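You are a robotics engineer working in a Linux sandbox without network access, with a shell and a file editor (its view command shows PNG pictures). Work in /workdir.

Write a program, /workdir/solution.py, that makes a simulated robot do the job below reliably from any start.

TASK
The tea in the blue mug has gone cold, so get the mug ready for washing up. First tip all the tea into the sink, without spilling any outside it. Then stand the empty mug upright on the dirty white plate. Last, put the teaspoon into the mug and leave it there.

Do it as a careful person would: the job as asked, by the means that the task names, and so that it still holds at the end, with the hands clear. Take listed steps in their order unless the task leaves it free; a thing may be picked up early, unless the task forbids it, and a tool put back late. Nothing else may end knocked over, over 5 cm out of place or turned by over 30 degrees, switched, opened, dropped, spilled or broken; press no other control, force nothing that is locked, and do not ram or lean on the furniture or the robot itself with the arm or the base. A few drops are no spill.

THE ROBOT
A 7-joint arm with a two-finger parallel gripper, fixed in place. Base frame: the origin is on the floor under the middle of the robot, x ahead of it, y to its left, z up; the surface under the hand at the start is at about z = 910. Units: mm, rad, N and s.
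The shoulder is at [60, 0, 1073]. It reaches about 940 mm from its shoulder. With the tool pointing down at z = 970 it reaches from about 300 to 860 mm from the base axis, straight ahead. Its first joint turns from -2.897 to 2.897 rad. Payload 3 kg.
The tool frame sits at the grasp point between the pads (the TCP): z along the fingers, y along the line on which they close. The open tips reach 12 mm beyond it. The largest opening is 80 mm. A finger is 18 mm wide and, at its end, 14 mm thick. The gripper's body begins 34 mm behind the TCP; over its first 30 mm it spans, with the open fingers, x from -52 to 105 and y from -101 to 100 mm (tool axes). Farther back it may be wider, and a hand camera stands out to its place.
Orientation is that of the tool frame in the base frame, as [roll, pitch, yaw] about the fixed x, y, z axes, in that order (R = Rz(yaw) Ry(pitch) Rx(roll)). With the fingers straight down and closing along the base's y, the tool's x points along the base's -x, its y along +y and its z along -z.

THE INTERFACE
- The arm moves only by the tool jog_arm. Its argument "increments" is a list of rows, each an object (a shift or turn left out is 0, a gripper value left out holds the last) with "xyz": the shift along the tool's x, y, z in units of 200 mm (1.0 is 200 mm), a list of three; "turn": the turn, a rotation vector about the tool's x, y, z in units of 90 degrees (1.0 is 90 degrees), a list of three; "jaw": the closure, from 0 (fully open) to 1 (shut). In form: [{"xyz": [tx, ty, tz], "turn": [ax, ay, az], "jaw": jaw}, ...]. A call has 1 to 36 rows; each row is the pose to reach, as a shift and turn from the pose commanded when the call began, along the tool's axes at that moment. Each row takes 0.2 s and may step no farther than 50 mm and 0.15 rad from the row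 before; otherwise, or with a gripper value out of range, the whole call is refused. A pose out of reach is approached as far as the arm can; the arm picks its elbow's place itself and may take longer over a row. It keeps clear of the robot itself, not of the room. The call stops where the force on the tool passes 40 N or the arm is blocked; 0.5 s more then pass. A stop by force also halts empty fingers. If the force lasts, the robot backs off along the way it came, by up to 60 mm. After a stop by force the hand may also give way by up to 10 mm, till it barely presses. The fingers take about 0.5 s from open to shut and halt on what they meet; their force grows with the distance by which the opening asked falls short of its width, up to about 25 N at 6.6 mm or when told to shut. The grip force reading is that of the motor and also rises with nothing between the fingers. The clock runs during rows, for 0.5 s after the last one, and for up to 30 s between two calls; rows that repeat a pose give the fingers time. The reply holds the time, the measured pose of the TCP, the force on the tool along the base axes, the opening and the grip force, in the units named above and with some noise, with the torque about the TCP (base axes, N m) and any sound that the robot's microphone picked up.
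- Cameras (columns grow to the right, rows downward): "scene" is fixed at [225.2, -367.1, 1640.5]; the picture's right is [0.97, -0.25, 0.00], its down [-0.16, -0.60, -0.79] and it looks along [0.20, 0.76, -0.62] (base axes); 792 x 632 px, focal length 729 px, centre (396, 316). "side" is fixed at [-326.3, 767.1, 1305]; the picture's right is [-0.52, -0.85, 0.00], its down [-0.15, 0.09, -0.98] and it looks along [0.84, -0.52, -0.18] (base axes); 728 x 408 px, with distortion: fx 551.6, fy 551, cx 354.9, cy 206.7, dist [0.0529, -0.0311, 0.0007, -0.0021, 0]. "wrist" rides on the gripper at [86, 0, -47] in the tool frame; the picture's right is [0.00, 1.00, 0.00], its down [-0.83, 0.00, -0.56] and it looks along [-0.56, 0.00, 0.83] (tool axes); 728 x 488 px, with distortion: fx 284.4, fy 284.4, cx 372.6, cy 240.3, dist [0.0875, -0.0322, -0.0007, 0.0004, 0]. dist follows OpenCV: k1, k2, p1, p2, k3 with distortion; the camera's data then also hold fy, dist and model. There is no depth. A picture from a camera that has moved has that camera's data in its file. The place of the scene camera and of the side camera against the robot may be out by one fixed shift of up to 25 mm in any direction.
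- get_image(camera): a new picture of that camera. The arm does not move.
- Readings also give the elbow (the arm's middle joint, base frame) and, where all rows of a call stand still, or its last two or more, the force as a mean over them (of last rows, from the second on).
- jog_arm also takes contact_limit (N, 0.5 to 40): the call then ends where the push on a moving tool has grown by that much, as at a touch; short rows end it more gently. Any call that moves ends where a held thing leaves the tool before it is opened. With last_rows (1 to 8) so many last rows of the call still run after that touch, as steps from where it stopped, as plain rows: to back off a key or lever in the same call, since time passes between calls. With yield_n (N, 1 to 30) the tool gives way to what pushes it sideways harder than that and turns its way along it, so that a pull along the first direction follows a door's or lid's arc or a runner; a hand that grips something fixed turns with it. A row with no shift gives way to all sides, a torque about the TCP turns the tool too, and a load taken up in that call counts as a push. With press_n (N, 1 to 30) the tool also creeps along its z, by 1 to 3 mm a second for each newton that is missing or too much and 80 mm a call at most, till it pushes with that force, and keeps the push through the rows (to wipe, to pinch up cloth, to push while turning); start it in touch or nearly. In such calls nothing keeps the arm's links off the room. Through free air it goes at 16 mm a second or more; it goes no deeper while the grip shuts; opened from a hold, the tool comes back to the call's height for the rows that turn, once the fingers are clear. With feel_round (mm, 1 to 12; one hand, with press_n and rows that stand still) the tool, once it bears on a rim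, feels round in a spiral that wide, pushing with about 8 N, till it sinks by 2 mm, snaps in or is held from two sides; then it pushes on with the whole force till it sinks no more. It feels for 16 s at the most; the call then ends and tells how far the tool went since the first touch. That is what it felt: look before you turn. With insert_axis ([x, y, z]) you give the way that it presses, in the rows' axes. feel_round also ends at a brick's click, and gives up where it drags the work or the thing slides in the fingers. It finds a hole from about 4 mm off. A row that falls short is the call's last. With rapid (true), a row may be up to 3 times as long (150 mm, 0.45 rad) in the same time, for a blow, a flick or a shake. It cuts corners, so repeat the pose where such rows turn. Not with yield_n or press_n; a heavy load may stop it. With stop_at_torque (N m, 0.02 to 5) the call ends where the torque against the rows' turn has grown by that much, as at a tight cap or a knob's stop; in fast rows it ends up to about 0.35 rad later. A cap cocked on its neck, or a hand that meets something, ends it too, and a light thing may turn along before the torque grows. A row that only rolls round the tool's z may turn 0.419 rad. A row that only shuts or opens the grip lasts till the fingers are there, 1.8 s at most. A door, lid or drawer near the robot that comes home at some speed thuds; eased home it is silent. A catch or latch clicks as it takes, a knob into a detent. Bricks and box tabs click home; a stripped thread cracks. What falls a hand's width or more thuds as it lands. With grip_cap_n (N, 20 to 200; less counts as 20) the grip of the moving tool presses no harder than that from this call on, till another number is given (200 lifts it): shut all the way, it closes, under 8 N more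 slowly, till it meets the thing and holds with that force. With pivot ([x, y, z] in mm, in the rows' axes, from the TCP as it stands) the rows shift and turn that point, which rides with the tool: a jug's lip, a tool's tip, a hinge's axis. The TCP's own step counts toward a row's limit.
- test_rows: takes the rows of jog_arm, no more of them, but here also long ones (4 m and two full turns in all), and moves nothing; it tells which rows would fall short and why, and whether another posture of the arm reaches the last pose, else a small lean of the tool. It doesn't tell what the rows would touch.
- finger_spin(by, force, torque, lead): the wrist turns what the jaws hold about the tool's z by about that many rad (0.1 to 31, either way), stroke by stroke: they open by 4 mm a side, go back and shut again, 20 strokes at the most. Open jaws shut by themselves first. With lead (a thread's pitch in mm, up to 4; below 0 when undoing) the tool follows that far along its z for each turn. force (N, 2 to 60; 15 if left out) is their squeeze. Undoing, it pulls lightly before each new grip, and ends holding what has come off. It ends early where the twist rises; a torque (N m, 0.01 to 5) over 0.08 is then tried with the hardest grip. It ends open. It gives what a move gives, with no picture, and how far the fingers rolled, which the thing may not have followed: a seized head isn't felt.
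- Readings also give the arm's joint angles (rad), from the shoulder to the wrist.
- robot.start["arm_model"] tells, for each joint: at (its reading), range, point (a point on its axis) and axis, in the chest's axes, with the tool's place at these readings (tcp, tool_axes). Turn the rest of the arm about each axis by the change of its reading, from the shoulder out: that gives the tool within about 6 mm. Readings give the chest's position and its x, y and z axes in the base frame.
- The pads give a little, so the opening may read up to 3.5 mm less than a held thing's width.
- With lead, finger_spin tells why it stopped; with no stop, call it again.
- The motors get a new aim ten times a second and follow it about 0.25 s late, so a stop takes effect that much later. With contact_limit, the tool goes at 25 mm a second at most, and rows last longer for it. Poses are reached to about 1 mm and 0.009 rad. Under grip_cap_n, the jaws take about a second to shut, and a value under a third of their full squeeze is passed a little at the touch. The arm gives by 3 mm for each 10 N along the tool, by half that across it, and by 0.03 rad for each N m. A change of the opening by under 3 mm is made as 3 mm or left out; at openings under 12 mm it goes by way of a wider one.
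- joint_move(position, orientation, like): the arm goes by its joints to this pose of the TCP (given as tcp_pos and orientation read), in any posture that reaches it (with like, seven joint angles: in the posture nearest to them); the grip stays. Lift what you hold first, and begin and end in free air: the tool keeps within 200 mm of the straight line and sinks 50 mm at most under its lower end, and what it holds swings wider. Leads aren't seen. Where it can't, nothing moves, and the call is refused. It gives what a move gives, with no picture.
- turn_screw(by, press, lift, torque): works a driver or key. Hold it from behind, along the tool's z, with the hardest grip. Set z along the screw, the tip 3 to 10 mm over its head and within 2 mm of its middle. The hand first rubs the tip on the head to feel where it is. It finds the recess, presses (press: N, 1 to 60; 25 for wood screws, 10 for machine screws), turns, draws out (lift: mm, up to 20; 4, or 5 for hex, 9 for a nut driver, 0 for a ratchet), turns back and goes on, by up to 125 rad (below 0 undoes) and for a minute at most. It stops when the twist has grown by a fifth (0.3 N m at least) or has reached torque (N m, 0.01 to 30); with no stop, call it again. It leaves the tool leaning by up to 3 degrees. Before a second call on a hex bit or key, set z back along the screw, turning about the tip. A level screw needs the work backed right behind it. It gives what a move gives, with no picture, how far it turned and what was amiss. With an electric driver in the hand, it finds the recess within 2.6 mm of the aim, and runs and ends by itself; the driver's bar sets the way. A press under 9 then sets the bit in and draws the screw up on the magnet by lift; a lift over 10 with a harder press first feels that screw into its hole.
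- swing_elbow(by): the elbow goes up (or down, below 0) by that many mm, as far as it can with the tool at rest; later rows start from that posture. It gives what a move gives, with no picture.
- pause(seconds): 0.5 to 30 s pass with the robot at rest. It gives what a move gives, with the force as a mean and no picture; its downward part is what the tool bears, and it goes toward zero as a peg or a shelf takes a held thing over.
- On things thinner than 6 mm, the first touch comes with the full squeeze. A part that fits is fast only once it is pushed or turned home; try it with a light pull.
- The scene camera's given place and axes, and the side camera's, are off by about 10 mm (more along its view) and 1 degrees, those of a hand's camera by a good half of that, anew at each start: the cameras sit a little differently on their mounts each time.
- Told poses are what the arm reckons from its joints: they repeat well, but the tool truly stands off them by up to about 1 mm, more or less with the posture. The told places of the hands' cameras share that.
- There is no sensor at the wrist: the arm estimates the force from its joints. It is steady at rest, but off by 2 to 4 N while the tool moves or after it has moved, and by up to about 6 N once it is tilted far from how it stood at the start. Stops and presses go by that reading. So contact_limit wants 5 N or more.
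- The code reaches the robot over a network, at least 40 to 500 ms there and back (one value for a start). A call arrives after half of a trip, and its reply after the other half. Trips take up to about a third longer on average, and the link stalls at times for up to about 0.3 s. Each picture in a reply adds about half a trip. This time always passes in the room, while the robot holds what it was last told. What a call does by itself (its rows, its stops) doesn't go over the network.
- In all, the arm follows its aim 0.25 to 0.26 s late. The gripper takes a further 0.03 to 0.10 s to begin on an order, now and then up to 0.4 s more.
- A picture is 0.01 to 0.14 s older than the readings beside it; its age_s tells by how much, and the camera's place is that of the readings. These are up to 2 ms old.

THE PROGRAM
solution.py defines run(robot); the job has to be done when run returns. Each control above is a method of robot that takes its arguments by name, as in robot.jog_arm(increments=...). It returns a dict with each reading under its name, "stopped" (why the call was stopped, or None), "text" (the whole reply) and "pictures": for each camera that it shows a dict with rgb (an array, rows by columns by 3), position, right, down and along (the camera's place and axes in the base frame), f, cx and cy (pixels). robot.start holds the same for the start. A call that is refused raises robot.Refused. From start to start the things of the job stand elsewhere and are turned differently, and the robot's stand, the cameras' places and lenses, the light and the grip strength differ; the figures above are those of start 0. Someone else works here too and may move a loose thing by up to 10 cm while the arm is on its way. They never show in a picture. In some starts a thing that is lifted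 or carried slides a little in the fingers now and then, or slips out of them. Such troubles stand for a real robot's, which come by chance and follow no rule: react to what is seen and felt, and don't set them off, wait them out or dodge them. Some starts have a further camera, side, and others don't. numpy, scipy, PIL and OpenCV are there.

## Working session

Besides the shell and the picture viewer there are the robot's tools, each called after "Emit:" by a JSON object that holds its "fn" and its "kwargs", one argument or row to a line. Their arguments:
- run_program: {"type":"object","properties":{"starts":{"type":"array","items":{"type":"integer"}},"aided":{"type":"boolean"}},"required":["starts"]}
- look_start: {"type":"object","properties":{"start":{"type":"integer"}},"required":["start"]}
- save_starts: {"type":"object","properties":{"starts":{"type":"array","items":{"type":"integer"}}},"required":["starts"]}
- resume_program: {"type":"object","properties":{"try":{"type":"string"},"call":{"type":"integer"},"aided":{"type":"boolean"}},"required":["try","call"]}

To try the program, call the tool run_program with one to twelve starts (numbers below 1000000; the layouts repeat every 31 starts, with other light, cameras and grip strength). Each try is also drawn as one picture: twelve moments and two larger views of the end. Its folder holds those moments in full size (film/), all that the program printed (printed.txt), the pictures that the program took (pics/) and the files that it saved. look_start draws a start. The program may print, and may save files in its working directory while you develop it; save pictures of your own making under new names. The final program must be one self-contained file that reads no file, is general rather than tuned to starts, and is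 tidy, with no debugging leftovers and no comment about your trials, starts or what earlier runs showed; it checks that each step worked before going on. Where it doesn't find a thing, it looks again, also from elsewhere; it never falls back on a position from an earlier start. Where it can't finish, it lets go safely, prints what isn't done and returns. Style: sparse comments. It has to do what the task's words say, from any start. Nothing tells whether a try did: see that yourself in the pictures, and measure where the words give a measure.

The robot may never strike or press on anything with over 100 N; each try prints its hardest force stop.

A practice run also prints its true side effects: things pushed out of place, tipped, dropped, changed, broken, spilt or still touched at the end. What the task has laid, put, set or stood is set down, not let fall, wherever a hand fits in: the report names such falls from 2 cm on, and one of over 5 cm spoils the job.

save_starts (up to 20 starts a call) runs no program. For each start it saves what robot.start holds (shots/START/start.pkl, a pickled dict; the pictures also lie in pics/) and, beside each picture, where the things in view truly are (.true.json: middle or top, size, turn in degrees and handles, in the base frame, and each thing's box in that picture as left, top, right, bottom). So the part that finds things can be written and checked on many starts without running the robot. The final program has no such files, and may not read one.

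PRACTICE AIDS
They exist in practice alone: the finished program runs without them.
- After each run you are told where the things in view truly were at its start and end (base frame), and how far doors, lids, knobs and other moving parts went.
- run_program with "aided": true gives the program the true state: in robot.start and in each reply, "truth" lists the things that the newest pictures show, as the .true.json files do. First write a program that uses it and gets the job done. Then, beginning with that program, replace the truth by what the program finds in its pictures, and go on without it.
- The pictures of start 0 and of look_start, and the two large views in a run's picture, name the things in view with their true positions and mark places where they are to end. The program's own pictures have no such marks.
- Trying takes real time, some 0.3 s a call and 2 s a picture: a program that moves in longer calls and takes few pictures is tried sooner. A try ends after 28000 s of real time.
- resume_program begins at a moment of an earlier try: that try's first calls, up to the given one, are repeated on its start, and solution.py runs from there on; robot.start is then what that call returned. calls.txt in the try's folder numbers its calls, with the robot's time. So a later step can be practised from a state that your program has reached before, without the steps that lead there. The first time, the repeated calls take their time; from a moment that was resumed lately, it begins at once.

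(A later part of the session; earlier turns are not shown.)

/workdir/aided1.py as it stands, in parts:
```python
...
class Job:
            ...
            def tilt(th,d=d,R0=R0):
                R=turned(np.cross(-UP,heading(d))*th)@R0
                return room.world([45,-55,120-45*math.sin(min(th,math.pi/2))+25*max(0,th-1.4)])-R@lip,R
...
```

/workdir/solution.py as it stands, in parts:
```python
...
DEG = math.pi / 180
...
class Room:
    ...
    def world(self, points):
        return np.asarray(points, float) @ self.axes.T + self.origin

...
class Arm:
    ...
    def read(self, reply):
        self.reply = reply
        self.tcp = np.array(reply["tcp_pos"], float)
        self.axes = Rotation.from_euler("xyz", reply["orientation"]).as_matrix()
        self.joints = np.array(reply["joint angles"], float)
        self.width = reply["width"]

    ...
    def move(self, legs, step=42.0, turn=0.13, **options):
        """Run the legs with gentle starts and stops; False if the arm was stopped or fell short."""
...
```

```bash
cd /workdir && cat src/e_sink.py aided1.py dev.py t_pour.py mont.py tab.py
```

```text
# ---------------------------------------------------------------- finding the sink

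def kitchen_lines(spacing):
    """Points on the edges of sink and counter: x, y, the axis across the edge and a weight."""
    lines = [(-500, SIDE_WALL, FRONT_EDGE, 1, 1.0), (FLANGE[2], SIDE_WALL, BACK_WALL, 1, 0.4),
             (FRONT_EDGE, BACK_WALL, SIDE_WALL, 0, 0.4)]
    for (x0, y0, x1, y1), corner in ((FLANGE, 20), (BASIN, 45)):
        lines += [(x0 + corner, x1 - corner, y, 1, 1.0) for y in (y0, y1)]
        lines += [(y0 + corner, y1 - corner, x, 0, 1.0) for x in (x0, x1)]
    return np.array([(t, at, axis, weight) if axis else (at, t, axis, weight)
                     for start, end, at, axis, weight in lines for t in np.arange(start, end, spacing)])


def counter_edges(view, points, cell):
    """Edge strength (0 to 1) and direction of a picture laid onto the counter."""
    light, seen = view.sample(view.light, points)
    seen = ndimage.binary_erosion(seen & (np.linalg.norm(points - view.origin, axis=-1) < 1700), iterations=3)
    gradient = slope(light, 1.0) / cell
    size = np.linalg.norm(gradient, axis=-1)
    return np.minimum(size / 0.012, 1) * seen, np.arctan2(gradient[..., 1], gradient[..., 0])


def guess_room(views):
    """Search all places and turns of the kitchen; each view may be off by a few cells."""
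    cell, reach = 8.0, 1400
    ticks = np.arange(-reach, reach, cell / 2)
    edges = [counter_edges(view, grid(ticks, ticks, [COUNTER + 2])[:, :, 0], cell / 2) for view in views]
    size = len(ticks) // 2
    shrink = lambda image: cv2.resize(image.astype(np.float32), (size, size), interpolation=cv2.INTER_AREA)
    bins = np.arange(0, 180, 3) * DEG
    spectra = []
    for strength, direction in edges:
        maps = np.array([shrink(strength * np.exp(12 * (np.cos(2 * (direction - b)) - 1))) for b in bins])
        maps -= 1.5 * maps.mean(0)
        spectra.append(np.fft.rfft2(ndimage.gaussian_filter(maps, (0, 0.8, 0.8)), s=(512, 512)).astype(np.complex64))
    lines, best = kitchen_lines(cell), (-math.inf, None)
    near = np.linalg.norm(grid(ticks[::2], ticks[::2]), axis=-1) < 1000
    for k in range(2 * len(bins)):
        yaw = k * 3 * DEG
        cells = np.round(lines[:, :2] @ turned([0, 0, yaw])[:2, :2].T / cell).astype(int) % 512
        stencils = np.zeros((2, 512, 512), np.float32)
        np.add.at(stencils, (lines[:, 2].astype(int), *cells.T), lines[:, 3])
        stencils = np.fft.rfft2(stencils).conj()
        total = 0
        for view, spectrum in zip(views, spectra):
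            match = np.fft.irfft2(spectrum[k % 60] * stencils[0] + spectrum[(k + 30) % 60] * stencils[1])[:size, :size]
            total = total + 0.2 * match + cv2.dilate(match, np.ones((7, 7) if view.tool is None else (2, 2)))
        total = np.where(near, total, -math.inf)
        i, j = np.unravel_index(total.argmax(), total.shape)
        if total[i, j] > best[0]:
            best = total[i, j], Room(ticks[2 * i] + cell / 4, ticks[2 * j] + cell / 4, yaw)
    return best[1]


def fit_room(views, room, reach=40):
    """Refine the kitchen's place; also gives the share of the sink's outline that shows as an edge."""
    cell, corner = 2.0, np.array([-600, -420])
    points = room.world(grid(np.arange(-600, 1000, cell), np.arange(-420, 400, cell), [2])[:, :, 0])
    maps = np.zeros((2,) + points.shape[:2], np.float32)
    for view in views:
        strength, direction = counter_edges(view, points, cell)
        maps += [strength * np.cos(direction) ** 8, strength * np.sin(direction) ** 8]
    maps = ndimage.gaussian_filter(maps / len(views), (0, 1.5, 1.5))
    lines = kitchen_lines(10)

    def found(x, y, yaw):
        cells = (lines[:, :2] @ turned([0, 0, yaw])[:2, :2].T + np.stack([x, y], -1)[..., None, :] - corner) / cell
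        i, j = np.moveaxis(np.clip(np.round(cells).astype(int), 0, np.array(maps.shape[1:]) - 1), -1, 0)
        return maps[lines[:, 2].astype(int), i, j]

    x, y = np.moveaxis(grid(*[np.arange(-reach, reach + 1, cell)] * 2), -1, 0)
    yaws = np.arange(-1, 1.01, 0.08) * reach * 0.1 * DEG
    scores = np.array([found(x, y, yaw) @ lines[:, 3] for yaw in yaws])
    k, i, j = np.unravel_index(scores.argmax(), scores.shape)
    sink = (np.abs(lines[:, 0]) <= FLANGE[2]) & (lines[:, 1] > FRONT_EDGE) & (lines[:, 1] < BACK_WALL)
    support = np.mean(found(x[i, j], y[i, j], yaws[k])[sink] > 0.2 / len(views))
    return Room(*room.world([x[i, j], y[i, j], 0])[:2], room.yaw + yaws[k]), support

import pickle
GRIP_DEPTH=16.0
class Job:
    def __init__(s,robot):
        s.robot=robot; s.arm=Arm(robot); s.log=[]; s.T={}; s.note(robot.start)
    def note(s,r):
        for t in r.get('truth',[]):
            if t['name']=='mug' and 'mug' in s.T and s.arm.room is not None and s.arm.room.local(t['centre'])[0]<-260: continue
            s.T[t['name']]=t
    def look(s,tag,cam='wrist'):
        r=s.robot.get_image(camera=cam); s.note(r)
        s.log.append(dict(tag=tag,cam=cam,tool=s.arm.pose,width=s.arm.width,truth=r.get('truth'),clock=s.arm.reply['clock']))
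        pickle.dump(s.log,open('log.pkl','wb'))
        return View(r['pictures'][cam],s.arm.pose if cam=='wrist' else None,s.arm.width)
    def say(s,tag,name=None):
        r=s.arm.reply; t=s.T.get(name)
        x=''
        if t: x=f"{name} {t['centre']} yaw {t['yaw']} tilt {t['tilt']} intool {np.round(s.arm.axes.T@(np.array(t['centre'])-s.arm.tcp))}"
        extra=[l for l in r['text'].split('\n') if not l.startswith(('clock','tcp','orient','force:','wrist','width','gripper_f','joint','elbow','chest'))]
        print(tag,'t',r['clock'],'z',r['tcp_pos'][2],'w',r['width'],r['gripper_force'],'Fz',r['force'][2],x,extra or '')
    def mug(s):
        m=s.T['mug']; u=heading(m['yaw']*DEG); return Mug(at_height(np.array(m['centre'])-19*u,m['foot_top_z'][0]),UP,u)
    def spoon(s):
        m=s.T['teaspoon']; u=heading(m['yaw']*DEG); return Spoon(at_height(np.array(m['centre'])-70*u,915),u)
    def plate(s): return at_height(s.T['side plate']['centre'],COUNTER)
    def go(s,goal,step=42,turn=0.13,**shape):
        p=s.arm.route(goal,**shape)
        if p is None: raise Failure('no route')
        if not s.arm.move(p.legs,step,turn): s.say('STOPPED')
    def roll(s,pose):
        a=s.arm; lo,hi=a.chain.low[6],a.chain.high[6]
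        q=(bearing(pose[0])+math.pi-yaw_and_lean(pose[1])[0]-lo+0.28)%(2*math.pi)+lo-0.28
        return q
    def main(s):
        a=s.arm; st=s.robot.start
        room=a.room=guess_room([View(st['pictures']['scene']),View(st['pictures']['wrist'],a.pose,a.width)])
        views=[]
        for (x,y,z,look) in [(170,-220,300,115),(170,-90,250,20),(380,-190,300,85),(590,-220,270,105)]:
            s.go((room.world([x,y,z]),pointing_down(room.yaw+(look+180)*DEG))); views.append(s.look('survey'))
            if len(views)==1: room,sup=fit_room(views,room,60); a.room=room; print('support',sup)
        pts=[grid(np.arange(-a_,a_+1,10)+x,np.arange(-b_,b_+1,10)+y,np.arange(5,h,10)).reshape(-1,3) for x,y,a_,b_,h in [(469,117,125,25,40),(459,223,45,25,225),(629,183,38,38,112),(809,3,45,40,200),(788,-245,70,70,110)]]
        room.clutter=cKDTree(room.world(np.vstack(pts)))
        room.mug,room.plate,room.spoon=s.mug(),s.plate(),s.spoon()
        a.grip(36)
        for attempt in range(4):
            mug=room.mug=s.mug(); opts=[]
            for yaw in np.arange(36)*10*DEG:
                ax=pointing_down(yaw); ear=bearing(ax.T@mug.ear)%(2*math.pi)/DEG
                if not(140<ear<190 or ear>285 or ear<40): continue
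                pose=(mug.foot+37*ax[:,1]+UP*(MUG_HEIGHT-GRIP_DEPTH),ax)
                c=a.clearance([pose,shifted(pose,UP*55)],touch=('mug',))
                if c>8: opts.append((abs(s.roll(pose)-0.3)+(0.8 if ear>330 or ear<40 else 0),pose))
            pose=min(opts,key=lambda o:o[0])[1]
            s.go((mug.foot+UP*185+ax[:,0]*0-pose[1][:,0]*10,pose[1])); s.look('mug_far')
            if gap(s.mug().foot,mug.foot)>4: print('MOVED mug far',s.mug().foot-mug.foot); continue
            s.go(shifted(pose,UP*50)); s.look('mug_hover')
            if gap(s.mug().foot,mug.foot)>4: print('MOVED mug hover',s.mug().foot-mug.foot); continue
            a.move([straight(a.pose,pose)],step=8,contact_limit=8); s.look('mug_at')
            if gap(s.mug().foot,mug.foot)>6: print('MOVED mug at',s.mug().foot-mug.foot); a.shift(UP*50); continue
            break
        a.grip(0); s.look('mug_shut'); s.say('shut','mug')
        held=Mug(np.array([0,-37,MUG_HEIGHT-GRIP_DEPTH]),-UP,a.axes.T@mug.ear); a.load=mug_balls(held); room.mug=None
        a.shift(UP*25,step=10); s.look('mug_lift'); s.say('lift','mug')
        if a.width<2: return
        l=np.array([-math.sin(35*DEG),-math.cos(35*DEG),0]); lip=held.foot+held.axis*MUG_HEIGHT+MUG_RADIUS*l
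        for d in (185,200,170):
            d=room.yaw+d*DEG; R0=pointing_down(d+math.pi+bearing(l))
            def tilt(th,d=d,R0=R0):
                R=turned(np.cross(-UP,heading(d))*th)@R0
                return room.world([45,-55,120-45*math.sin(min(th,math.pi/2))+25*max(0,th-1.4)])-R@lip,R
            p=a.route(tilt(0)); p2=a.extend(p,lambda u:tilt(u*105*DEG))
            print('pour plan',p and round(p.clearance),p2 and (round(p2.clearance),round(p2.slack,2)))
            if p2 and p2.clearance>8: break
        a.move(p.legs,24,0.1); s.look('mug_over'); s.say('over','mug')
        if a.width<2: return
        for t0,t1,rate in ((0,70,0.06),(70,105,0.06)):
            a.move([lambda u:tilt((t0+u*(t1-t0))*DEG)],20,rate); s.look(f'pour{t1}'); s.say(f'pour{t1}','mug')
        a.wait(2); s.look('poured'); s.say('poured','mug')
        if a.width<2: return
        a.move([lambda u:tilt((1-u)*105*DEG)]); s.look('mug_back'); s.say('back','mug')
        for attempt in range(4):
            plate=room.plate=s.plate(); sp=room.spoon; opts=[]
            for yaw in np.arange(36)*10*DEG:
                ax=pointing_down(yaw); pose=(plate+UP*PLATE_FLOOR-ax@held.foot,ax); ear=ax@held.ear
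                cost=abs(s.roll(pose)+0.3)*0.5+max(0,ear@unit(at_height(sp.end+36*sp.axis-plate,0)))*2+max(0,-ear@unit(at_height(plate,0)))*2
                if a.clearance([pose,shifted(pose,UP*40)],touch=('plate','counter'))>8: opts.append((cost,pose))
            pose=min(opts,key=lambda o:o[0])[1]
            s.go(shifted(pose,UP*45-pose[1][:,1]*75-pose[1][:,0]*30),step=32); s.look('plate_side'); s.say('side','mug')
            if a.width<2: return
            if gap(s.plate(),plate)>4: print('MOVED plate side',s.plate()-plate); continue
            s.go(shifted(pose,UP*25),step=25); s.look('plate_over'); s.say('overplate','mug')
            if gap(s.plate(),plate)>4: print('MOVED plate over',s.plate()-plate); continue
            a.shift(UP*-35,step=5,contact_limit=6); s.look('plate_down'); s.say('down','mug')
            if gap(s.plate(),plate)>4: print('MOVED plate down',s.plate()-plate); a.shift(UP*30); continue
            break
        a.grip(30); a.load=np.empty((0,4)); a.shift(UP*50,step=20); s.look('mug_left'); s.say('left','mug'); mug=room.mug=s.mug()
        ax=a.axes@turned([0,25*DEG,0])
        p=a.route((mug.foot+UP*235-ax@[86,0,-47]+unit(at_height(ax[:,0],0))*20,ax))
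        if p: a.move(p.legs); s.look('mug_inside')
        for attempt in range(5):
            sp=room.spoon=s.spoon(); opts=[]
            for along,pitch,skew in itertools.product((36,44),(40,30),(0,15,-15,30,-30,45,-45)):
                ax=pointing_down(bearing(sp.axis)+skew*DEG,pitch*DEG); pose=(at_height(sp.end+along*sp.axis,COUNTER+15),ax)
                c=a.clearance([pose,shifted(pose,UP*20),shifted(pose,UP*40)],touch=('counter','spoon'),opening=30)
                if c>4: opts.append((abs(skew)/15+(40-pitch)/20+(along-36)/16+max(0,12-c)/3,pose,c,along,pitch,skew))
            opts.sort(key=lambda o:o[0]); p=None
            for _,pose,c,along,pitch,skew in opts:
                for h in (110,70,40):
                    p=a.route(shifted(pose,UP*h)); p2=a.direct(p,pose,touch=('counter','spoon'))
                    if p2 and p2.clearance>3: break
                else: continue
                break
            else: print('NO SPOON GRIP',len(opts)); return
            print('spoon grip',round(c),along,pitch,skew,h,round(p2.slack,2))
            a.move(p.legs); s.look('spoon_far')
            if gap(s.spoon().end,sp.end)>4: print('MOVED spoon far',s.spoon().end-sp.end); continue
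            a.move([straight(a.pose,shifted(pose,UP*30))]); s.look('spoon_hover')
            if gap(s.spoon().end,sp.end)>4: print('MOVED spoon hover',s.spoon().end-sp.end); continue
            a.shift(UP*-36,step=5,contact_limit=6); s.say('touch'); a.shift(UP*1); s.look('spoon_at')
            if gap(s.spoon().end,sp.end)>4: print('MOVED spoon at',s.spoon().end-sp.end); a.shift(UP*50); continue
            a.grip(0); s.look('spoon_shut'); s.say('shut','teaspoon')
            u=unit(at_height(a.axes[:,0],0)); held=Spoon(a.axes.T@(at_height(a.tcp-along*u,914)-a.tcp),a.axes.T@u)
            a.shift(UP*40,step=15); s.look('spoon_lift'); s.say('lift','teaspoon')
            if a.width>2: break
            a.grip(30)
        a.load=spoon_balls(held); room.spoon=None; tip=held.end+held.axis*SPOON_LENGTH
        for attempt in range(3):
            mug=room.mug=s.mug(); opts=[]
            for yaw,lean in itertools.product(np.arange(24)*15*DEG,(20,)):
                ax=pointing_down(yaw,(pitch+lean-90)*DEG); h=heading(yaw)
                top=(mug.foot+UP*(MUG_HEIGHT+18)-ax@tip,ax); low=(mug.foot+h*12+UP*(MUG_FLOOR+4)-ax@tip,ax)
                c=a.clearance([top,low],touch=('mug','plate','counter'))
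                if c>4: opts.append((abs(wrap(yaw-bearing(-mug.foot)))+max(0,12-c)/5,top,low,h,c))
            opts.sort(key=lambda o:o[0])
            for _,top,low,h,c in opts:
                p=a.route(shifted(top,h*55)); p2=a.direct(a.direct(p,top),low,touch=('mug','plate','counter'))
                if p2 and p2.clearance>3: break
            else: print('NO INSERT',len(opts)); return
            print('insert',round(c),round(_,2),round(p2.slack,2),len(p.legs))
            a.move(p.legs,32); s.look('ins_back'); s.say('back','teaspoon')
            if a.width<2: return
            if gap(s.mug().foot,mug.foot)>4: print('MOVED mug ins',s.mug().foot-mug.foot); continue
            a.move([straight(a.pose,top)],25); s.look('ins_top')
            if gap(s.mug().foot,mug.foot)>4: print('MOVED mug ins top',s.mug().foot-mug.foot); continue
            a.move([straight(a.pose,low)],8,contact_limit=7); s.look('ins_low'); s.say('low','teaspoon'); break
        a.grip(24); a.load=np.empty((0,4)); s.look('ins_open')
        a.shift(-a.axes[:,2]*60,step=15); s.look('ins_away'); s.say('away','teaspoon'); s.say('','mug')
        ax=pointing_down(bearing(h)); p=a.route((mug.foot+UP*190,ax))
        if p: a.move(p.legs); s.look('final')
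def run(robot):
    Job(robot).main()
import glob,pickle,json,os,time,sys
exec(''.join(open(f).read() for f in sorted(glob.glob('/workdir/src/[a-h]_*.py'))))
from tab import truth
from mont import mont
np.set_printoptions(precision=1,suppress=True,linewidth=170)
def start_views(s):
    d=pickle.load(open(f'/workdir/shots/{s}/start.pkl','rb'))
    tool=(np.array(d['tcp_pos']),Rotation.from_euler('xyz',d['orientation']).as_matrix())
    return {k:View(p,tool if k=='wrist' else None,d['width']) for k,p in d['pictures'].items()}
def true_room(s):
    t=truth(s)['sink bowl']; return Room(t['centre'][0],t['centre'][1],t['yaw']*DEG)
from dev import *
class Fake:
    def __init__(s,n): s.start=pickle.load(open(f'shots/{n}/start.pkl','rb'))
held=Mug(np.array([0,-37,79.]),-UP,heading(160*DEG))
l=np.array([-math.sin(35*DEG),-math.cos(35*DEG),0]); lip=held.foot+held.axis*MUG_HEIGHT+MUG_RADIUS*l
res={}
for n in (14,15,4,12):
  a=Arm(Fake(n)); room=a.room=true_room(n); a.width=5; a.load=mug_balls(held)
  for dd,x,y in itertools.product((175,190,205),(40,70,100),(-70,-90,-110)):
    d=room.yaw+dd*DEG; R0=pointing_down(d+math.pi+bearing(l))
    def tilt(th):
        R=turned(np.cross(-UP,heading(d))*th)@R0
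        z=np.interp(th/DEG,[0,30,60,80,105],[120,85,50,55,95])
        return room.world([x,y,z])-R@lip,R
    p=a.route(tilt(0)); 
    p=p and p._replace(clearance=math.inf)
    p2=a.extend(p,lambda u:tilt(u*105*DEG))
    res.setdefault((dd,x,y),[]).append((round(p2.clearance),round(p2.slack,2)) if p2 else None)
for k,v in res.items(): print(k,[(a,float(b)) if x else None for x in v for a,b in [x or (0,0)]])
import sys,cv2,numpy as np
def mont(paths,out,cols=3,w=660,labels=None):
    ims=[]
    for i,p in enumerate(paths):
        im=cv2.imread(p) if isinstance(p,str) else p
        im=cv2.resize(im,(w,int(im.shape[0]*w/im.shape[1])),interpolation=cv2.INTER_AREA if im.shape[1]>w else cv2.INTER_CUBIC)
        cv2.putText(im,str(labels[i] if labels else (p if isinstance(p,str) else i)),(5,18),0,0.55,(0,255,255),1,cv2.LINE_AA)
        ims.append(im)
    h=max(i.shape[0] for i in ims)
    ims=[np.pad(i,((0,h-i.shape[0]),(0,0),(0,0))) for i in ims]
    while len(ims)%cols: ims.append(np.zeros_like(ims[0]))
    cv2.imwrite(out,np.vstack([np.hstack(ims[i:i+cols]) for i in range(0,len(ims),cols)]))
if __name__=='__main__':
    mont(sys.argv[4:],sys.argv[1],int(sys.argv[2]),int(sys.argv[3]))
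import json,pickle,glob,sys,os
import numpy as np
def truth(s):
    T={}
    for f in glob.glob(f'shots/{s}/pics/*.true.json'):
        for t in json.load(open(f))['things']:
            if 'size' in t or t['name'] not in T: T[t['name']]=t
    return T
if __name__=='__main__':
  for s in sorted(int(x) for x in os.listdir('shots')):
    d=pickle.load(open(f'shots/{s}/start.pkl','rb'))
    T=truth(s)
    print(s,'tcp',np.round(d['tcp_pos']),'cam', np.round(d['pictures']['scene']['position']), end=' | ')
    for n,t in sorted(T.items()): print(n[:5],[int(v) for v in t.get('centre',[])],t.get('yaw'),end=' | ')
    print()
  for n in ['mug','side plate','sink bowl','teaspoon']:
    print(n,{tuple(truth(s).get(n,{}).get('size',[])) for s in os.listdir('shots')})
```

```bash
cd /workdir && python3 - <<'E'
s=open('aided1.py').read()
s=s.replace("for d in (185,200,170):","for d,px,py in ((205,100,-90),(190,100,-110),(190,70,-110)):")
s=s.replace("def tilt(th,d=d,R0=R0):","def tilt(th,d=d,R0=R0,px=px,py=py):")
s=s.replace("room.world([45,-55,120-45*math.sin(min(th,math.pi/2))+25*max(0,th-1.4)])-R@lip,R","room.world([px,py,np.interp(th/DEG,[0,30,60,80,105],[120,85,50,55,95])])-R@lip,R")
s=s.replace("            if p2 and p2.clearance>8: break\n        a.move(p.legs,24,0.1)","            if p2 and p2.clearance>8: break\n        else: print('NO POUR'); return\n        a.move(p.legs,24,0.1)")
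open('aided1.py','w').write(s)
E
cat src/[a-e]_*.py aided1.py > solution.py
```

```text
(no output)
```

Emit:
{"fn": "run_program", "kwargs": {
  "starts": [2,4,5,6],
  "aided": true
}}

```text
start 2: the program ran to its end; ended at 108 s after 64 calls; force stops 0; side effects: none; picture: runs/009_start2/film.png
truly, at the start (base frame, mm): mug middle [407.0, 446.0, 957.0], turned 45.0 degrees; sink bowl middle [257.0, 708.0, 752.0], turned -45.0 degrees; side plate middle [523.0, 130.0, 920.0], turned 153.0 degrees; teaspoon middle [508.0, 382.0, 917.0], turned -128.0 degrees
truly, at the end (base frame, mm): mug middle [542.0, 131.0, 964.0], turned -5.0 degrees; sink bowl middle [257.0, 708.0, 752.0], turned -45.0 degrees; side plate middle [523.0, 130.0, 920.0], turned 153.0 degrees; teaspoon middle [540.0, 136.0, 984.0], turned -166.0 degrees; steel milk jug middle [718.0, 54.0, 965.0], turned -145.0 degrees; lid middle [832.0, 139.0, 1111.0], turned -40.0 degrees; long life milk carton middle [832.0, 139.0, 1011.0], turned -40.0 degrees; dish brush middle [672.0, 460.0, 930.0], turned 135.0 degrees; lid middle [832.0, 393.0, 1017.0], turned -45.0 degrees; tea tin middle [832.0, 393.0, 966.0], turned -45.0 degrees
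truly, parts that move: tap spout turns from 0 (shut) to 60 (open) degrees: 0 at the start, 0 to 0 on the way, 0 at the end; soap pump slides from 0 (shut) to 13 (open) mm: -0 at the start, -0 to -0 on the way, -0 at the end; tap lever turns from 0 (shut) to 40 (open) degrees: 0 at the start, 0 to 0 on the way, 0 at the end
support 0.7738853503184714
shut t 32.6 z 989.7 w 5.9 40.7 Fz 1.1 mug [407.0, 445.0, 958.0] yaw 44.0 tilt 1 intool [-17. -32.  32.] ['mean force: [0.07, 1.07, 0.55]']
lift t 34.1 z 1014.4 w 5.9 41.3 Fz -8.1 mug [406.0, 445.0, 982.0] yaw 44.0 tilt 2 intool [-17. -32.  32.] 
pour plan 25 (25, np.float64(0.96))
over t 38.1 z 1012.8 w 5.9 40.9 Fz -4.6 mug [243.0, 607.0, 980.0] yaw 50.0 tilt 1 intool [-17. -32.  33.] 
pour70 t 45.3 z 1022.6 w 5.9 40.8 Fz -4.2 mug [221.0, 613.0, 978.0] yaw 63.0 tilt 71 intool [-17. -32.  32.] 
pour105 t 49.3 z 1075.4 w 5.9 41.4 Fz -4.3 mug [238.0, 608.0, 1049.0] yaw 76.0 tilt 106 intool [-17. -32.  32.] 
poured t 52.1 z 1075.8 w 5.9 40.5 Fz -4.4 mug [238.0, 608.0, 1049.0] yaw 76.0 tilt 106 intool [-18. -32.  32.] ['mean force: [-2.58, 2.72, -4.34]']
back t 57.5 z 1013.9 w 5.9 41.1 Fz -1.4 mug [243.0, 606.0, 981.0] yaw 50.0 tilt 2 intool [-18. -32.  33.] 
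side t 64.6 z 1040.7 w 5.9 41.3 Fz -4.6 mug [546.0, 50.0, 1008.0] yaw -6.0 tilt 2 intool [-17. -32.  33.] 
overplate t 66.6 z 1020.2 w 5.8 41.2 Fz -3.0 mug [541.0, 129.0, 987.0] yaw -6.0 tilt 2 intool [-18. -32.  33.] 
down t 69.1 z 997.2 w 5.9 41.0 Fz 0.1 mug [541.0, 129.0, 965.0] yaw -6.0 tilt 2 intool [-18. -32.  32.] ["stopped in row 8: the force on the tool changed by as much as was asked; the commanded pose now lies on the row's line, as far along as the tool got"]
left t 72.3 z 1047.3 w 29.9 0.0 Fz -2.5 mug [542.0, 131.0, 964.0] yaw -5.0 tilt 0 intool [-18. -30.  83.] 
spoon grip 13 36 40 0 110 0.73
touch t 82.9 z 925.6 w 29.8 0.1 Fz 0.6  ["stopped in row 11: the force on the tool changed by as much as was asked; the commanded pose now lies on the row's line, as far along as the tool got"]
shut t 85.5 z 926.3 w 6.7 41.4 Fz 1.7 teaspoon [508.0, 382.0, 917.0] yaw -129.0 tilt 0 intool [20.  0. 29.] ['mean force: [-1.97, 0.07, 1.66]']
lift t 87.3 z 966.1 w 6.7 41.4 Fz -0.7 teaspoon [508.0, 382.0, 957.0] yaw -129.0 tilt 0 intool [20.  0. 29.] 
insert 39 0.01 0.38 2
back t 94.2 z 1131.0 w 6.7 40.9 Fz 0.2 teaspoon [491.0, 125.0, 1096.0] yaw -167.0 tilt 70 intool [20.  0. 29.] 
low t 101.6 z 1029.4 w 6.7 41.0 Fz -0.8 teaspoon [532.0, 134.0, 994.0] yaw -166.0 tilt 70 intool [20. -0. 29.] 
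away t 105.7 z 1081.3 w 23.7 0.1 Fz -0.9 teaspoon [540.0, 136.0, 984.0] yaw -166.0 tilt 62 intool [ 17.  -0. 102.] 
 t 105.7 z 1081.3 w 23.7 0.1 Fz -0.9 mug [542.0, 131.0, 964.0] yaw -5.0 tilt 0 intool [ 27.  -6. 120.]

start 4: the program ran to its end; ended at 36 s after 21 calls; force stops 0; side effects: tea mug tipped; tea mug was dropped, not set down; picture: runs/009_start4/film.png
truly, at the start (base frame, mm): mug middle [408.0, 377.0, 957.0], turned 45.0 degrees; sink bowl middle [257.0, 637.0, 752.0], turned -45.0 degrees; side plate middle [477.0, 146.0, 920.0], turned 85.0 degrees; teaspoon middle [651.0, 228.0, 917.0], turned -35.0 degrees; steel milk jug middle [720.0, -15.0, 965.0], turned -145.0 degrees; lid middle [832.0, 68.0, 1111.0], turned -40.0 degrees
truly, at the end (base frame, mm): mug middle [301.0, 512.0, 771.0], turned 23.0 degrees; sink bowl middle [257.0, 637.0, 752.0], turned -45.0 degrees; side plate middle [477.0, 146.0, 920.0], turned 85.0 degrees; teaspoon middle [651.0, 228.0, 917.0], turned -35.0 degrees; tap spout middle [367.0, 747.0, 1182.0], turned to 0.0 degrees (shut 0.0, open 60.0); tap lever middle [464.0, 760.0, 982.0], turned to 0.0 degrees (shut 0.0, open 40.0); soap pump middle [594.0, 559.0, 1037.0], slid to -0.0 (shut 0.0, open 13.0); dish brush middle [672.0, 389.0, 930.0], turned 135.0 degrees; plug middle [296.0, 920.0, 926.0], turned -45.0 degrees
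truly, parts that move: tap spout turns from 0 (shut) to 60 (open) degrees: 0 at the start, 0 to 0 on the way, 0 at the end; soap pump slides from 0 (shut) to 13 (open) mm: -0 at the start, -0 to -0 on the way, -0 at the end; tap lever turns from 0 (shut) to 40 (open) degrees: 0 at the start, 0 to 0 on the way, 0 at the end
support 0.767515923566879
shut t 32.3 z 989.2 w 6.0 25.2 Fz 3.0 mug [408.0, 376.0, 958.0] yaw 45.0 tilt 0 intool [-17. -32.  32.] ['mean force: [0.03, -1.28, 2.41]']
lift t 33.8 z 1013.8 w 6.0 25.3 Fz -5.1 mug [408.0, 377.0, 981.0] yaw 45.0 tilt 2 intool [-18. -31.  33.] 
pour plan 25 (25, np.float64(0.75))
over t 36.3 z 1013.3 w 0.0 19.3 Fz -0.5 mug [300.0, 511.0, 771.0] yaw 23.0 tilt 89 intool [-39.  -2. 242.] ['stopped in row 10: the held thing left the tool; the commanded pose is now the measured one']

start 5: the program ran to its end; ended at 170 s after 93 calls; force stops 0; side effects: none; picture: runs/009_start5/film.png
truly, at the start (base frame, mm): mug middle [454.0, 353.0, 957.0], turned -60.0 degrees; sink bowl middle [257.0, 708.0, 752.0], turned -45.0 degrees; side plate middle [556.0, 170.0, 920.0], turned -132.0 degrees; teaspoon middle [651.0, 349.0, 917.0], turned -57.0 degrees; lid middle [832.0, 138.0, 1111.0], turned -40.0 degrees; dish brush middle [672.0, 459.0, 930.0], turned 135.0 degrees; soap pump middle [594.0, 630.0, 1037.0], slid to -0.0 (shut 0.0, open 13.0); lid middle [832.0, 393.0, 1017.0], turned -45.0 degrees; long life milk carton middle [832.0, 138.0, 1011.0], turned -40.0 degrees; washing-up liquid middle [740.0, 541.0, 1022.0], turned -35.0 degrees
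truly, at the end (base frame, mm): mug middle [559.0, 155.0, 964.0], turned -72.0 degrees; sink bowl middle [257.0, 708.0, 752.0], turned -45.0 degrees; side plate middle [556.0, 170.0, 920.0], turned -132.0 degrees; teaspoon middle [632.0, 317.0, 918.0], turned -43.0 degrees; lid middle [832.0, 138.0, 1111.0], turned -40.0 degrees; steel milk jug middle [714.0, 2.0, 965.0], turned -145.0 degrees; long life milk carton middle [832.0, 138.0, 1011.0], turned -40.0 degrees; lid middle [832.0, 393.0, 1017.0], turned -45.0 degrees; dish brush middle [672.0, 459.0, 930.0], turned 135.0 degrees; tea tin middle [832.0, 393.0, 966.0], turned -45.0 degrees; washing-up liquid middle [740.0, 541.0, 1022.0], turned -35.0 degrees
truly, parts that move: soap pump slides from 0 (shut) to 13 (open) mm: -0 at the start, -0 to -0 on the way, -0 at the end; tap spout turns from 0 (shut) to 60 (open) degrees: 0 at the start, 0 to 0 on the way, 0 at the end; tap lever turns from 0 (shut) to 40 (open) degrees: 0 at the start, 0 to 0 on the way, 0 at the end
 yaw -72.0 tilt 2 intool [  7. -53.  34.] 
down t 78.9 z 997.6 w 5.6 37.7 Fz -3.3 mug [561.0, 153.0, 964.0] yaw -72.0 tilt 2 intool [  8. -53.  33.] ["stopped in row 9: the force on the tool changed by as much as was asked; the commanded pose now lies on the row's line, as far along as the tool got"]
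left t 82.8 z 1047.9 w 29.6 0.0 Fz 0.1 mug [559.0, 155.0, 964.0] yaw -72.0 tilt 0 intool [  7. -51.  84.] 
spoon grip 5 36 30 45 110 1.12
touch t 97.9 z 926.3 w 29.6 0.1 Fz 1.3  ["stopped in row 10: the force on the tool changed by as much as was asked; the commanded pose now lies on the row's line, as far along as the tool got"]
shut t 101.3 z 929.7 w 0.0 29.6 Fz 5.7 teaspoon [659.0, 358.0, 917.0] yaw -45.0 tilt 7 intool [19. 14. 26.] ['mean force: [0.33, 0.25, 4.69]']
lift t 103.7 z 967.8 w 0.0 28.9 Fz -1.0 teaspoon [659.0, 358.0, 917.0] yaw -45.0 tilt 0 intool [ 0. 13. 59.] 
spoon grip 13 36 40 45 110 0.93
touch t 113.4 z 924.6 w 30.0 0.1 Fz 3.3  ["stopped in row 11: the force on the tool changed by as much as was asked; the commanded pose now lies on the row's line, as far along as the tool got"]
shut t 116.7 z 931.8 w 1.2 37.5 Fz 10.1 teaspoon [669.0, 380.0, 920.0] yaw -8.0 tilt 87 intool [17.  3. 30.] ['mean force: [1.78, 0.21, 8.64]']
lift t 119.1 z 965.9 w 1.2 37.7 Fz -1.9 teaspoon [669.0, 378.0, 954.0] yaw -9.0 tilt 87 intool [17.  4. 30.] 
spoon grip 13 36 40 15 110 0.84
MOVED spoon far [-11.23227285  -7.17107757   0.        ]
spoon grip 13 36 40 15 110 1.05
touch t 130.8 z 924.5 w 30.4 0.2 Fz 3.0  ["stopped in row 11: the force on the tool changed by as much as was asked; the commanded pose now lies on the row's line, as far along as the tool got"]
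shut t 134.2 z 926.1 w 1.6 37.9 Fz 2.6 teaspoon [654.0, 354.0, 921.0] yaw -22.0 tilt 87 intool [24.  5. 26.] ['mean force: [1.09, -0.32, 2.3]']
lift t 136.6 z 965.9 w 1.6 37.3 Fz -1.0 teaspoon [654.0, 354.0, 961.0] yaw -22.0 tilt 87 intool [24.  4. 26.] 
spoon grip 13 36 40 15 110 1.03
MOVED spoon far [ -8.29188929 -15.48257633   0.        ]
insert 38 0.04 0.48 2
back t 152.5 z 1131.0 w 29.6 0.1 Fz 1.4 teaspoon [632.0, 317.0, 918.0] yaw -43.0 tilt 176 intool [-18. 118. 256.] 
low t 161.0 z 1028.8 w 29.6 0.1 Fz 3.0 teaspoon [632.0, 317.0, 918.0] yaw -43.0 tilt 176 intool [-32. 118. 147.] 
away t 166.2 z 1081.4 w 23.6 0.0 Fz -0.8 teaspoon [632.0, 317.0, 918.0] yaw -43.0 tilt 176 intool [-32. 118. 207.] 
 t 166.2 z 1081.4 w 23.6 0.0 Fz -0.8 mug [559.0, 155.0, 964.0] yaw -72.0 tilt 0 intool [ 42. -19. 111.]

start 6: the program ran to its end; ended at 81 s after 44 calls; force stops 0; side effects: none; picture: runs/009_start6/film.png
truly, at the start (base frame, mm): mug middle [162.0, -417.0, 957.0], turned -128.0 degrees; sink bowl middle [708.0, -257.0, 752.0], turned -135.0 degrees; side plate middle [226.0, -618.0, 920.0], turned -119.0 degrees; teaspoon middle [430.0, -519.0, 917.0], turned 129.0 degrees; tap spout middle [818.0, -367.0, 1182.0], turned to 0.0 degrees (shut 0.0, open 60.0)
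truly, at the end (base frame, mm): mug middle [233.0, -635.0, 964.0], turned -79.0 degrees; sink bowl middle [708.0, -257.0, 752.0], turned -135.0 degrees; side plate middle [226.0, -618.0, 920.0], turned -119.0 degrees; teaspoon middle [400.0, -575.0, 917.0], turned 123.0 degrees; dish brush middle [460.0, -672.0, 930.0], turned 45.0 degrees; soap pump middle [630.0, -594.0, 1037.0], slid to -0.0 (shut 0.0, open 13.0); washing-up liquid middle [542.0, -740.0, 1022.0], turned -125.0 degrees; tea tin middle [393.0, -832.0, 966.0], turned -135.0 degrees; lid middle [393.0, -832.0, 1017.0], turned -135.0 degrees; tap lever middle [831.0, -464.0, 982.0], turned to 0.0 degrees (shut 0.0, open 40.0); long life milk carton middle [139.0, -832.0, 1011.0], turned -130.0 degrees
truly, parts that move: tap spout turns from 0 (shut) to 60 (open) degrees: 0 at the start, 0 to 0 on the way, 0 at the end; soap pump slides from 0 (shut) to 13 (open) mm: -0 at the start, -0 to -0 on the way, -0 at the end; tap lever turns from 0 (shut) to 40 (open) degrees: 0 at the start, 0 to 0 on the way, 0 at the end
support 0.6273885350318471
shut t 31.4 z 990.4 w 5.9 38.5 Fz 2.6 mug [163.0, -416.0, 958.0] yaw -129.0 tilt 1 intool [-17. -39.  33.] ['mean force: [0.87, -0.52, 1.57]']
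lift t 33.0 z 1014.1 w 5.9 38.6 Fz -4.2 mug [163.0, -416.0, 981.0] yaw -129.0 tilt 2 intool [-17. -39.  33.] 
pour plan 21 (21, np.float64(0.54))
over t 40.1 z 1012.0 w 5.9 38.8 Fz -4.0 mug [602.0, -253.0, 979.0] yaw -64.0 tilt 1 intool [-18. -38.  33.] 
pour70 t 47.3 z 1022.4 w 5.7 39.0 Fz -0.3 mug [611.0, -228.0, 972.0] yaw -38.0 tilt 71 intool [-18. -38.  33.] 
pour105 t 51.3 z 1075.5 w 5.7 38.9 Fz -0.5 mug [605.0, -243.0, 1044.0] yaw -5.0 tilt 106 intool [-17. -38.  33.] 
poured t 54.1 z 1076.0 w 5.7 39.0 Fz -0.6 mug [605.0, -243.0, 1045.0] yaw -5.0 tilt 106 intool [-17. -38.  33.] ['mean force: [-2.17, 2.74, -0.56]']
back t 59.5 z 1013.7 w 5.7 39.0 Fz -1.6 mug [601.0, -254.0, 981.0] yaw -64.0 tilt 2 intool [-18. -39.  33.] 
side t 66.7 z 1039.9 w 5.7 39.2 Fz -3.6 mug [171.0, -690.0, 1007.0] yaw -79.0 tilt 1 intool [-18. -39.  33.] 
overplate t 68.7 z 1020.2 w 5.7 38.7 Fz -1.4 mug [231.0, -635.0, 987.0] yaw -79.0 tilt 2 intool [-17. -39.  33.] 
down t 71.3 z 997.6 w 5.7 39.1 Fz 0.2 mug [232.0, -636.0, 964.0] yaw -79.0 tilt 1 intool [-18. -38.  34.] ["stopped in row 9: the force on the tool changed by as much as was asked; the commanded pose now lies on the row's line, as far along as the tool got"]
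left t 74.5 z 1047.2 w 29.6 0.0 Fz -1.3 mug [233.0, -635.0, 964.0] yaw -79.0 tilt 0 intool [-18. -38.  83.] 
spoon grip 11 44 30 0 110 0.58
MOVED spoon hover [-35.92769492 -60.30672245   0.        ]
NO SPOON GRIP 0
```

```bash
cd /workdir && cat runs/009_start4/calls.txt; ls runs/009_start4/film runs/009_start4/pics; head -c 2500 runs/009_start5/printed.txt
```

```text
1 6.9 s jog_arm
2 6.9 s get_image
3 14.9 s jog_arm
4 15.0 s get_image
5 18.4 s jog_arm
6 18.5 s get_image
7 21.0 s jog_arm
8 21.0 s get_image
9 22.7 s jog_arm
10 25.9 s jog_arm
11 26.0 s get_image
12 27.2 s jog_arm
13 27.3 s get_image
14 30.4 s jog_arm
15 30.4 s get_image
16 32.3 s jog_arm
17 32.4 s get_image
18 33.8 s jog_arm
19 33.9 s get_image
20 36.3 s jog_arm
21 36.4 s get_image
runs/009_start4/film:
00_0s.png
01_7s.png
02_7s.png
03_15s.png
04_15s.png
05_21s.png
06_21s.png
07_27s.png
08_27s.png
09_32s.png
10_32s.png
11_36s.png

runs/009_start4/pics:
000_scene.json
000_scene.png
000_side.json
000_side.png
000_wrist.json
000_wrist.png
003_wrist.json
003_wrist.png
006_wrist.json
006_wrist.png
008_wrist.json
008_wrist.png
011_wrist.json
011_wrist.png
014_wrist.json
014_wrist.png
017_wrist.json
017_wrist.png
019_wrist.json
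019_wrist.png
022_wrist.json
022_wrist.png
024_wrist.json
024_wrist.png
026_wrist.json
026_wrist.png
support 0.7547770700636943
shut t 36.5 z 989.8 w 5.6 38.2 Fz 2.9 mug [453.0, 353.0, 958.0] yaw -62.0 tilt 1 intool [  7. -54.  32.] ['mean force: [0.76, 0.94, 2.39]']
lift t 38.7 z 1014.4 w 5.6 37.3 Fz -6.1 mug [452.0, 353.0, 981.0] yaw -62.0 tilt 2 intool [  8. -53.  33.] 
pour plan 25 (25, np.float64(0.83))
over t 44.1 z 1012.1 w 5.6 38.1 Fz -4.8 mug [247.0, 569.0, 979.0] yaw -77.0 tilt 1 intool [  7. -53.  33.] 
pour70 t 51.9 z 1022.6 w 5.6 38.0 Fz -5.4 mug [221.0, 578.0, 975.0] yaw -99.0 tilt 71 intool [  7. -52.  33.] 
pour105 t 56.5 z 1075.8 w 5.6 37.8 Fz -4.8 mug [238.0, 572.0, 1047.0] yaw -121.0 tilt 106 intool [  7. -52.  33.] 
poured t 59.8 z 1076.3 w 5.6 38.0 Fz -4.8 mug [238.0, 572.0, 1047.0] yaw -121.0 tilt 106 intool [  7. -52.  32.] ['mean force: [-0.98, 0.72, -4.81]']
back t 65.7 z 1014.0 w 5.6 38.1 Fz -3.0 mug [246.0, 569.0, 981.0] yaw -77.0 tilt 2 intool [  7. -53.  33.] 
side t 73.2 z 1039.0 w 5.6 38.3 Fz -3.0 mug [633.0, 116.0, 1006.0] yaw -72.0 tilt 2 intool [  8. -53.  33.] 
overplate t 75.8 z 1020.8 w 5.6 38.4 Fz -4.4 mug [561.0, 153.0, 987.0] yaw -72.0 tilt 2 intool [  7. -53.  34.] 
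down t 78.9 z 997.6 w 5.6 37.7 Fz -3.3 mug [561.0, 153.0, 964.0] yaw -72.0 tilt 2 intool [  8. -53.  33.] ["stopped in row 9: the force on the tool changed by as much as was asked; the commanded pose now lies on the row's line, as far along as the tool got"]
left t 82.8 z 1047.9 w 29.6 0.0 Fz 0.1 mug [559.0, 155.0, 964.0] yaw -72.0 tilt 0 intool [  7. -51.  84.] 
spoon grip 5 36 30 45 110 1.12
touch t 97.9 z 926.3 w 29.6 0.1 Fz 1.3  ["stopped in row 10: the force on the tool changed by as much as was asked; the commanded pose now lies on the row's line, as far along as the tool got"]
shut t 101.3 z 929.7 w 0.0 29.6 Fz 5.7 teaspoon [659.0, 358.0, 917.0] yaw -45.0 tilt 7 intool [19. 14. 26.] ['mean force: [0.33, 0.25, 4.69]']
lift t 103.7 z 967.8 w 0.0 28.9 Fz -1.0 teaspoon [659.0, 358.0, 917.0] yaw -45.0 tilt 0 intool [ 0. 13. 59.] 
spoon grip 13 36 40 45 110 0.93
touch t 113.4 z 924.6 w 30.0 0.1 Fz 3.3  ["stopped in row 11: the force on the tool changed by as much as was asked; the commanded pose now lies on the row's line, as far along as the tool got"]
shut t 116.7 z 931.8 w 1.2 37.5 Fz 10.1 teaspoon [669.0, 380.0, 920.0] yaw -8.0 tilt 87 intool [17.  3. 30.] ['mean force: [1.78, 0.21, 8.64]']
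lift t 119.1 z 965.9 w 1.2 37.7 Fz -1.9 teaspoon [669.0, 378.0, 954.0] yaw -9.0 tilt 87 intool [17.  4. 30.] 
spoon grip 13 36 40 15 110 0.84
MOVED spoon far [-
```

View /workdir/runs/009_start4/film.png

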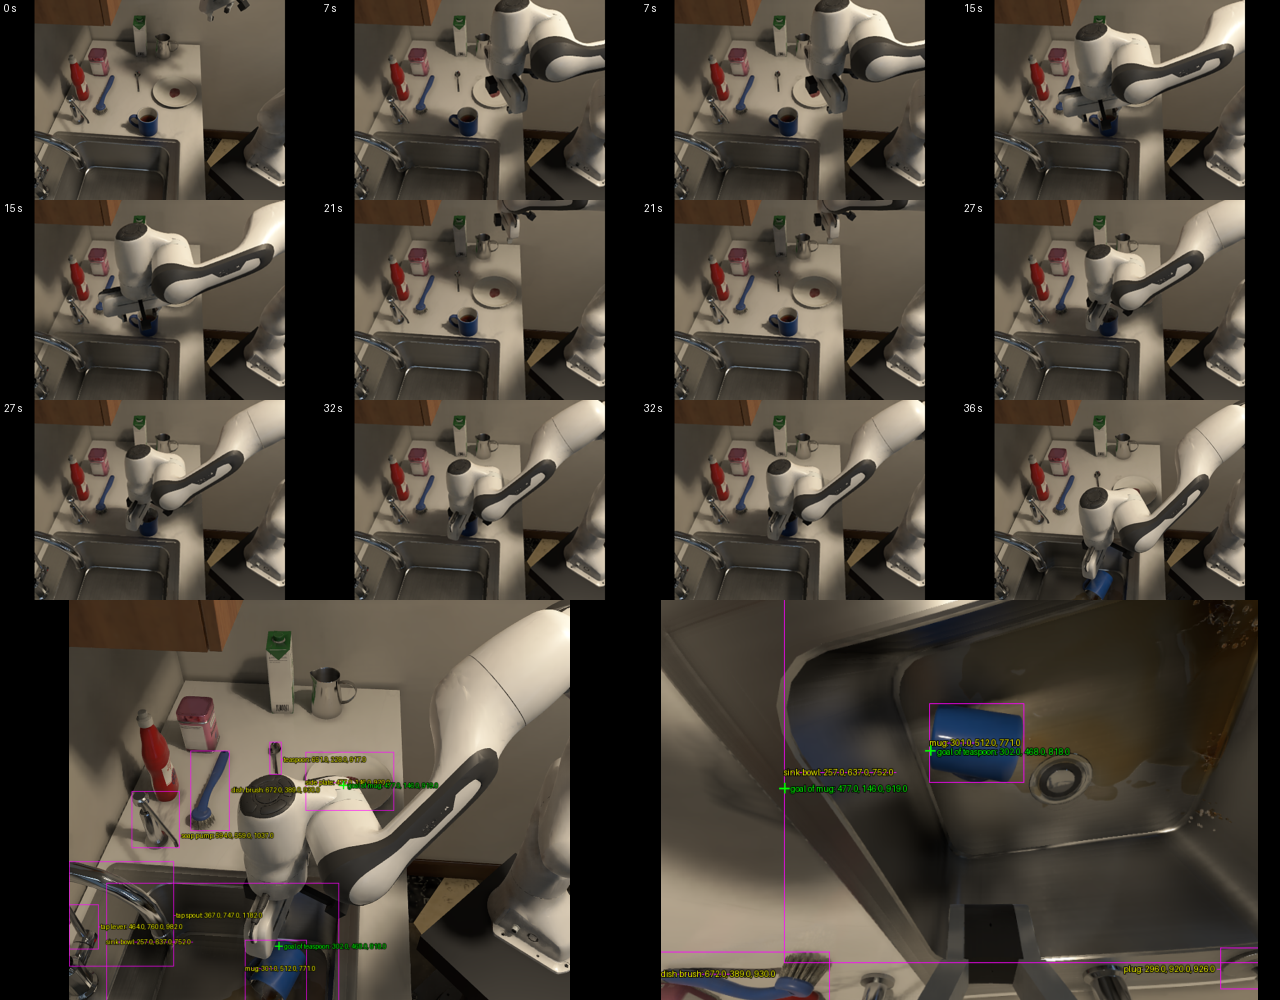

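```bash
cd /workdir && cat > ex5.py <<'E'

def run(robot):
    r=robot.pause(seconds=0.5)
    def rd(r): return np.array(r['tcp_pos']),Rotation.from_euler('xyz',r['orientation']).as_matrix()
    def say(tag,r):
        tcp,R=rd(r); i=robot.get_image(camera='wrist'); m=[t for t in i['truth'] if t['name']=='mug']
        print(tag,r['clock'],r['tcp_pos'],r['width'],r['gripper_force'],r['force'],r['stopped'],[(np.round(R.T@(np.array(t['centre'])-tcp),1),t['tilt']) for t in m])
    say('0',r)
    goal=np.array([243,540,1013.])
    for k in range(6):
        tcp,R=rd(r); d=np.array([-165,163,0.])/6
        r=robot.jog_arm(increments=[{'xyz':(R.T@d*u/200).tolist()} for u in (0.15,0.5,0.85,1)])
        say(k,r)
        if r['width']<2: break
E
cat src/a_head.py ex5.py > solution.py
```

```text
(no output)
```

Emit:
{"fn": "resume_program", "kwargs": {
  "try": "009_start4",
  "call": 19,
  "aided": true
}}

```text
start 4: the program ran to its end; ended at 39 s after 8 calls; force stops 0; side effects: tea mug tipped; tea mug was dropped, not set down; picture: runs/010_start4/film.png
truly, at the start (base frame, mm): mug middle [408.0, 377.0, 957.0], turned 45.0 degrees; sink bowl middle [257.0, 637.0, 752.0], turned -45.0 degrees; side plate middle [477.0, 146.0, 920.0], turned 85.0 degrees; teaspoon middle [651.0, 228.0, 917.0], turned -35.0 degrees; steel milk jug middle [720.0, -15.0, 965.0], turned -145.0 degrees; lid middle [832.0, 68.0, 1111.0], turned -40.0 degrees
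truly, at the end (base frame, mm): mug middle [311.0, 509.0, 771.0], turned 33.0 degrees; sink bowl middle [257.0, 637.0, 752.0], turned -45.0 degrees; side plate middle [477.0, 146.0, 920.0], turned 85.0 degrees; teaspoon middle [651.0, 228.0, 917.0], turned -35.0 degrees; soap pump middle [594.0, 559.0, 1037.0], slid to -0.0 (shut 0.0, open 13.0); tap spout middle [367.0, 747.0, 1182.0], turned to 0.0 degrees (shut 0.0, open 60.0); tap lever middle [464.0, 760.0, 982.0], turned to 0.0 degrees (shut 0.0, open 40.0); dish brush middle [672.0, 389.0, 930.0], turned 135.0 degrees; washing-up liquid middle [740.0, 471.0, 1022.0], turned -35.0 degrees
truly, parts that move: tap spout turns from 0 (shut) to 60 (open) degrees: 0 at the start, 0 to 0 on the way, 0 at the end; soap pump slides from 0 (shut) to 13 (open) mm: -0 at the start, -0 to -0 on the way, -0 at the end; tap lever turns from 0 (shut) to 40 (open) degrees: 0 at the start, 0 to 0 on the way, 0 at the end
0 35.0 [376.8, 395.2, 1013.9] 6.0 24.7 [0.3, -1.1, -5.0] None [(array([-17.9, -31.4,  32.9]), 2)]
0 36.4 [349.4, 423.0, 1013.4] 6.0 25.2 [0.3, -0.8, -4.7] None [(array([-17.7, -32.1,  32.6]), 1)]
1 37.9 [322.0, 450.3, 1013.6] 5.5 25.0 [0.1, -0.1, -4.8] None [(array([-17.2, -29.9,  35.8]), 1)]
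2 39.3 [294.1, 477.3, 1014.6] 0.0 18.9 [1.2, 0.2, 0.1] stopped in row 4: the held thing left the tool; the commanded pose is now the measured one [(array([-30.4,  19.5, 243.6]), 89)]
```

```bash
cd /workdir && cat > ex5.py <<'E'

def run(robot):
    r=robot.pause(seconds=0.5)
    def rd(r): return np.array(r['tcp_pos']),Rotation.from_euler('xyz',r['orientation']).as_matrix()
    def say(tag,r):
        tcp,R=rd(r); i=robot.get_image(camera='wrist'); m=[t for t in i['truth'] if t['name']=='mug']
        print(tag,r['clock'],r['tcp_pos'],r['width'],r['gripper_force'],r['force'],r['stopped'],[(np.round(R.T@(np.array(t['centre'])-tcp),1),t['tilt']) for t in m])
    say('0',r)
    for k in range(2):
        tcp,R=rd(r); d=np.array([-165,163,0.])/6
        r=robot.jog_arm(increments=[{'xyz':(R.T@d*u/200).tolist()} for u in (0.15,0.5,0.85,1)])
        say(k,r)
    for k in range(6):
        r=robot.pause(seconds=0.5); say('wait',r)
        if r['width']<2: break
E
cat src/a_head.py ex5.py > solution.py
```

```text
(no output)
```

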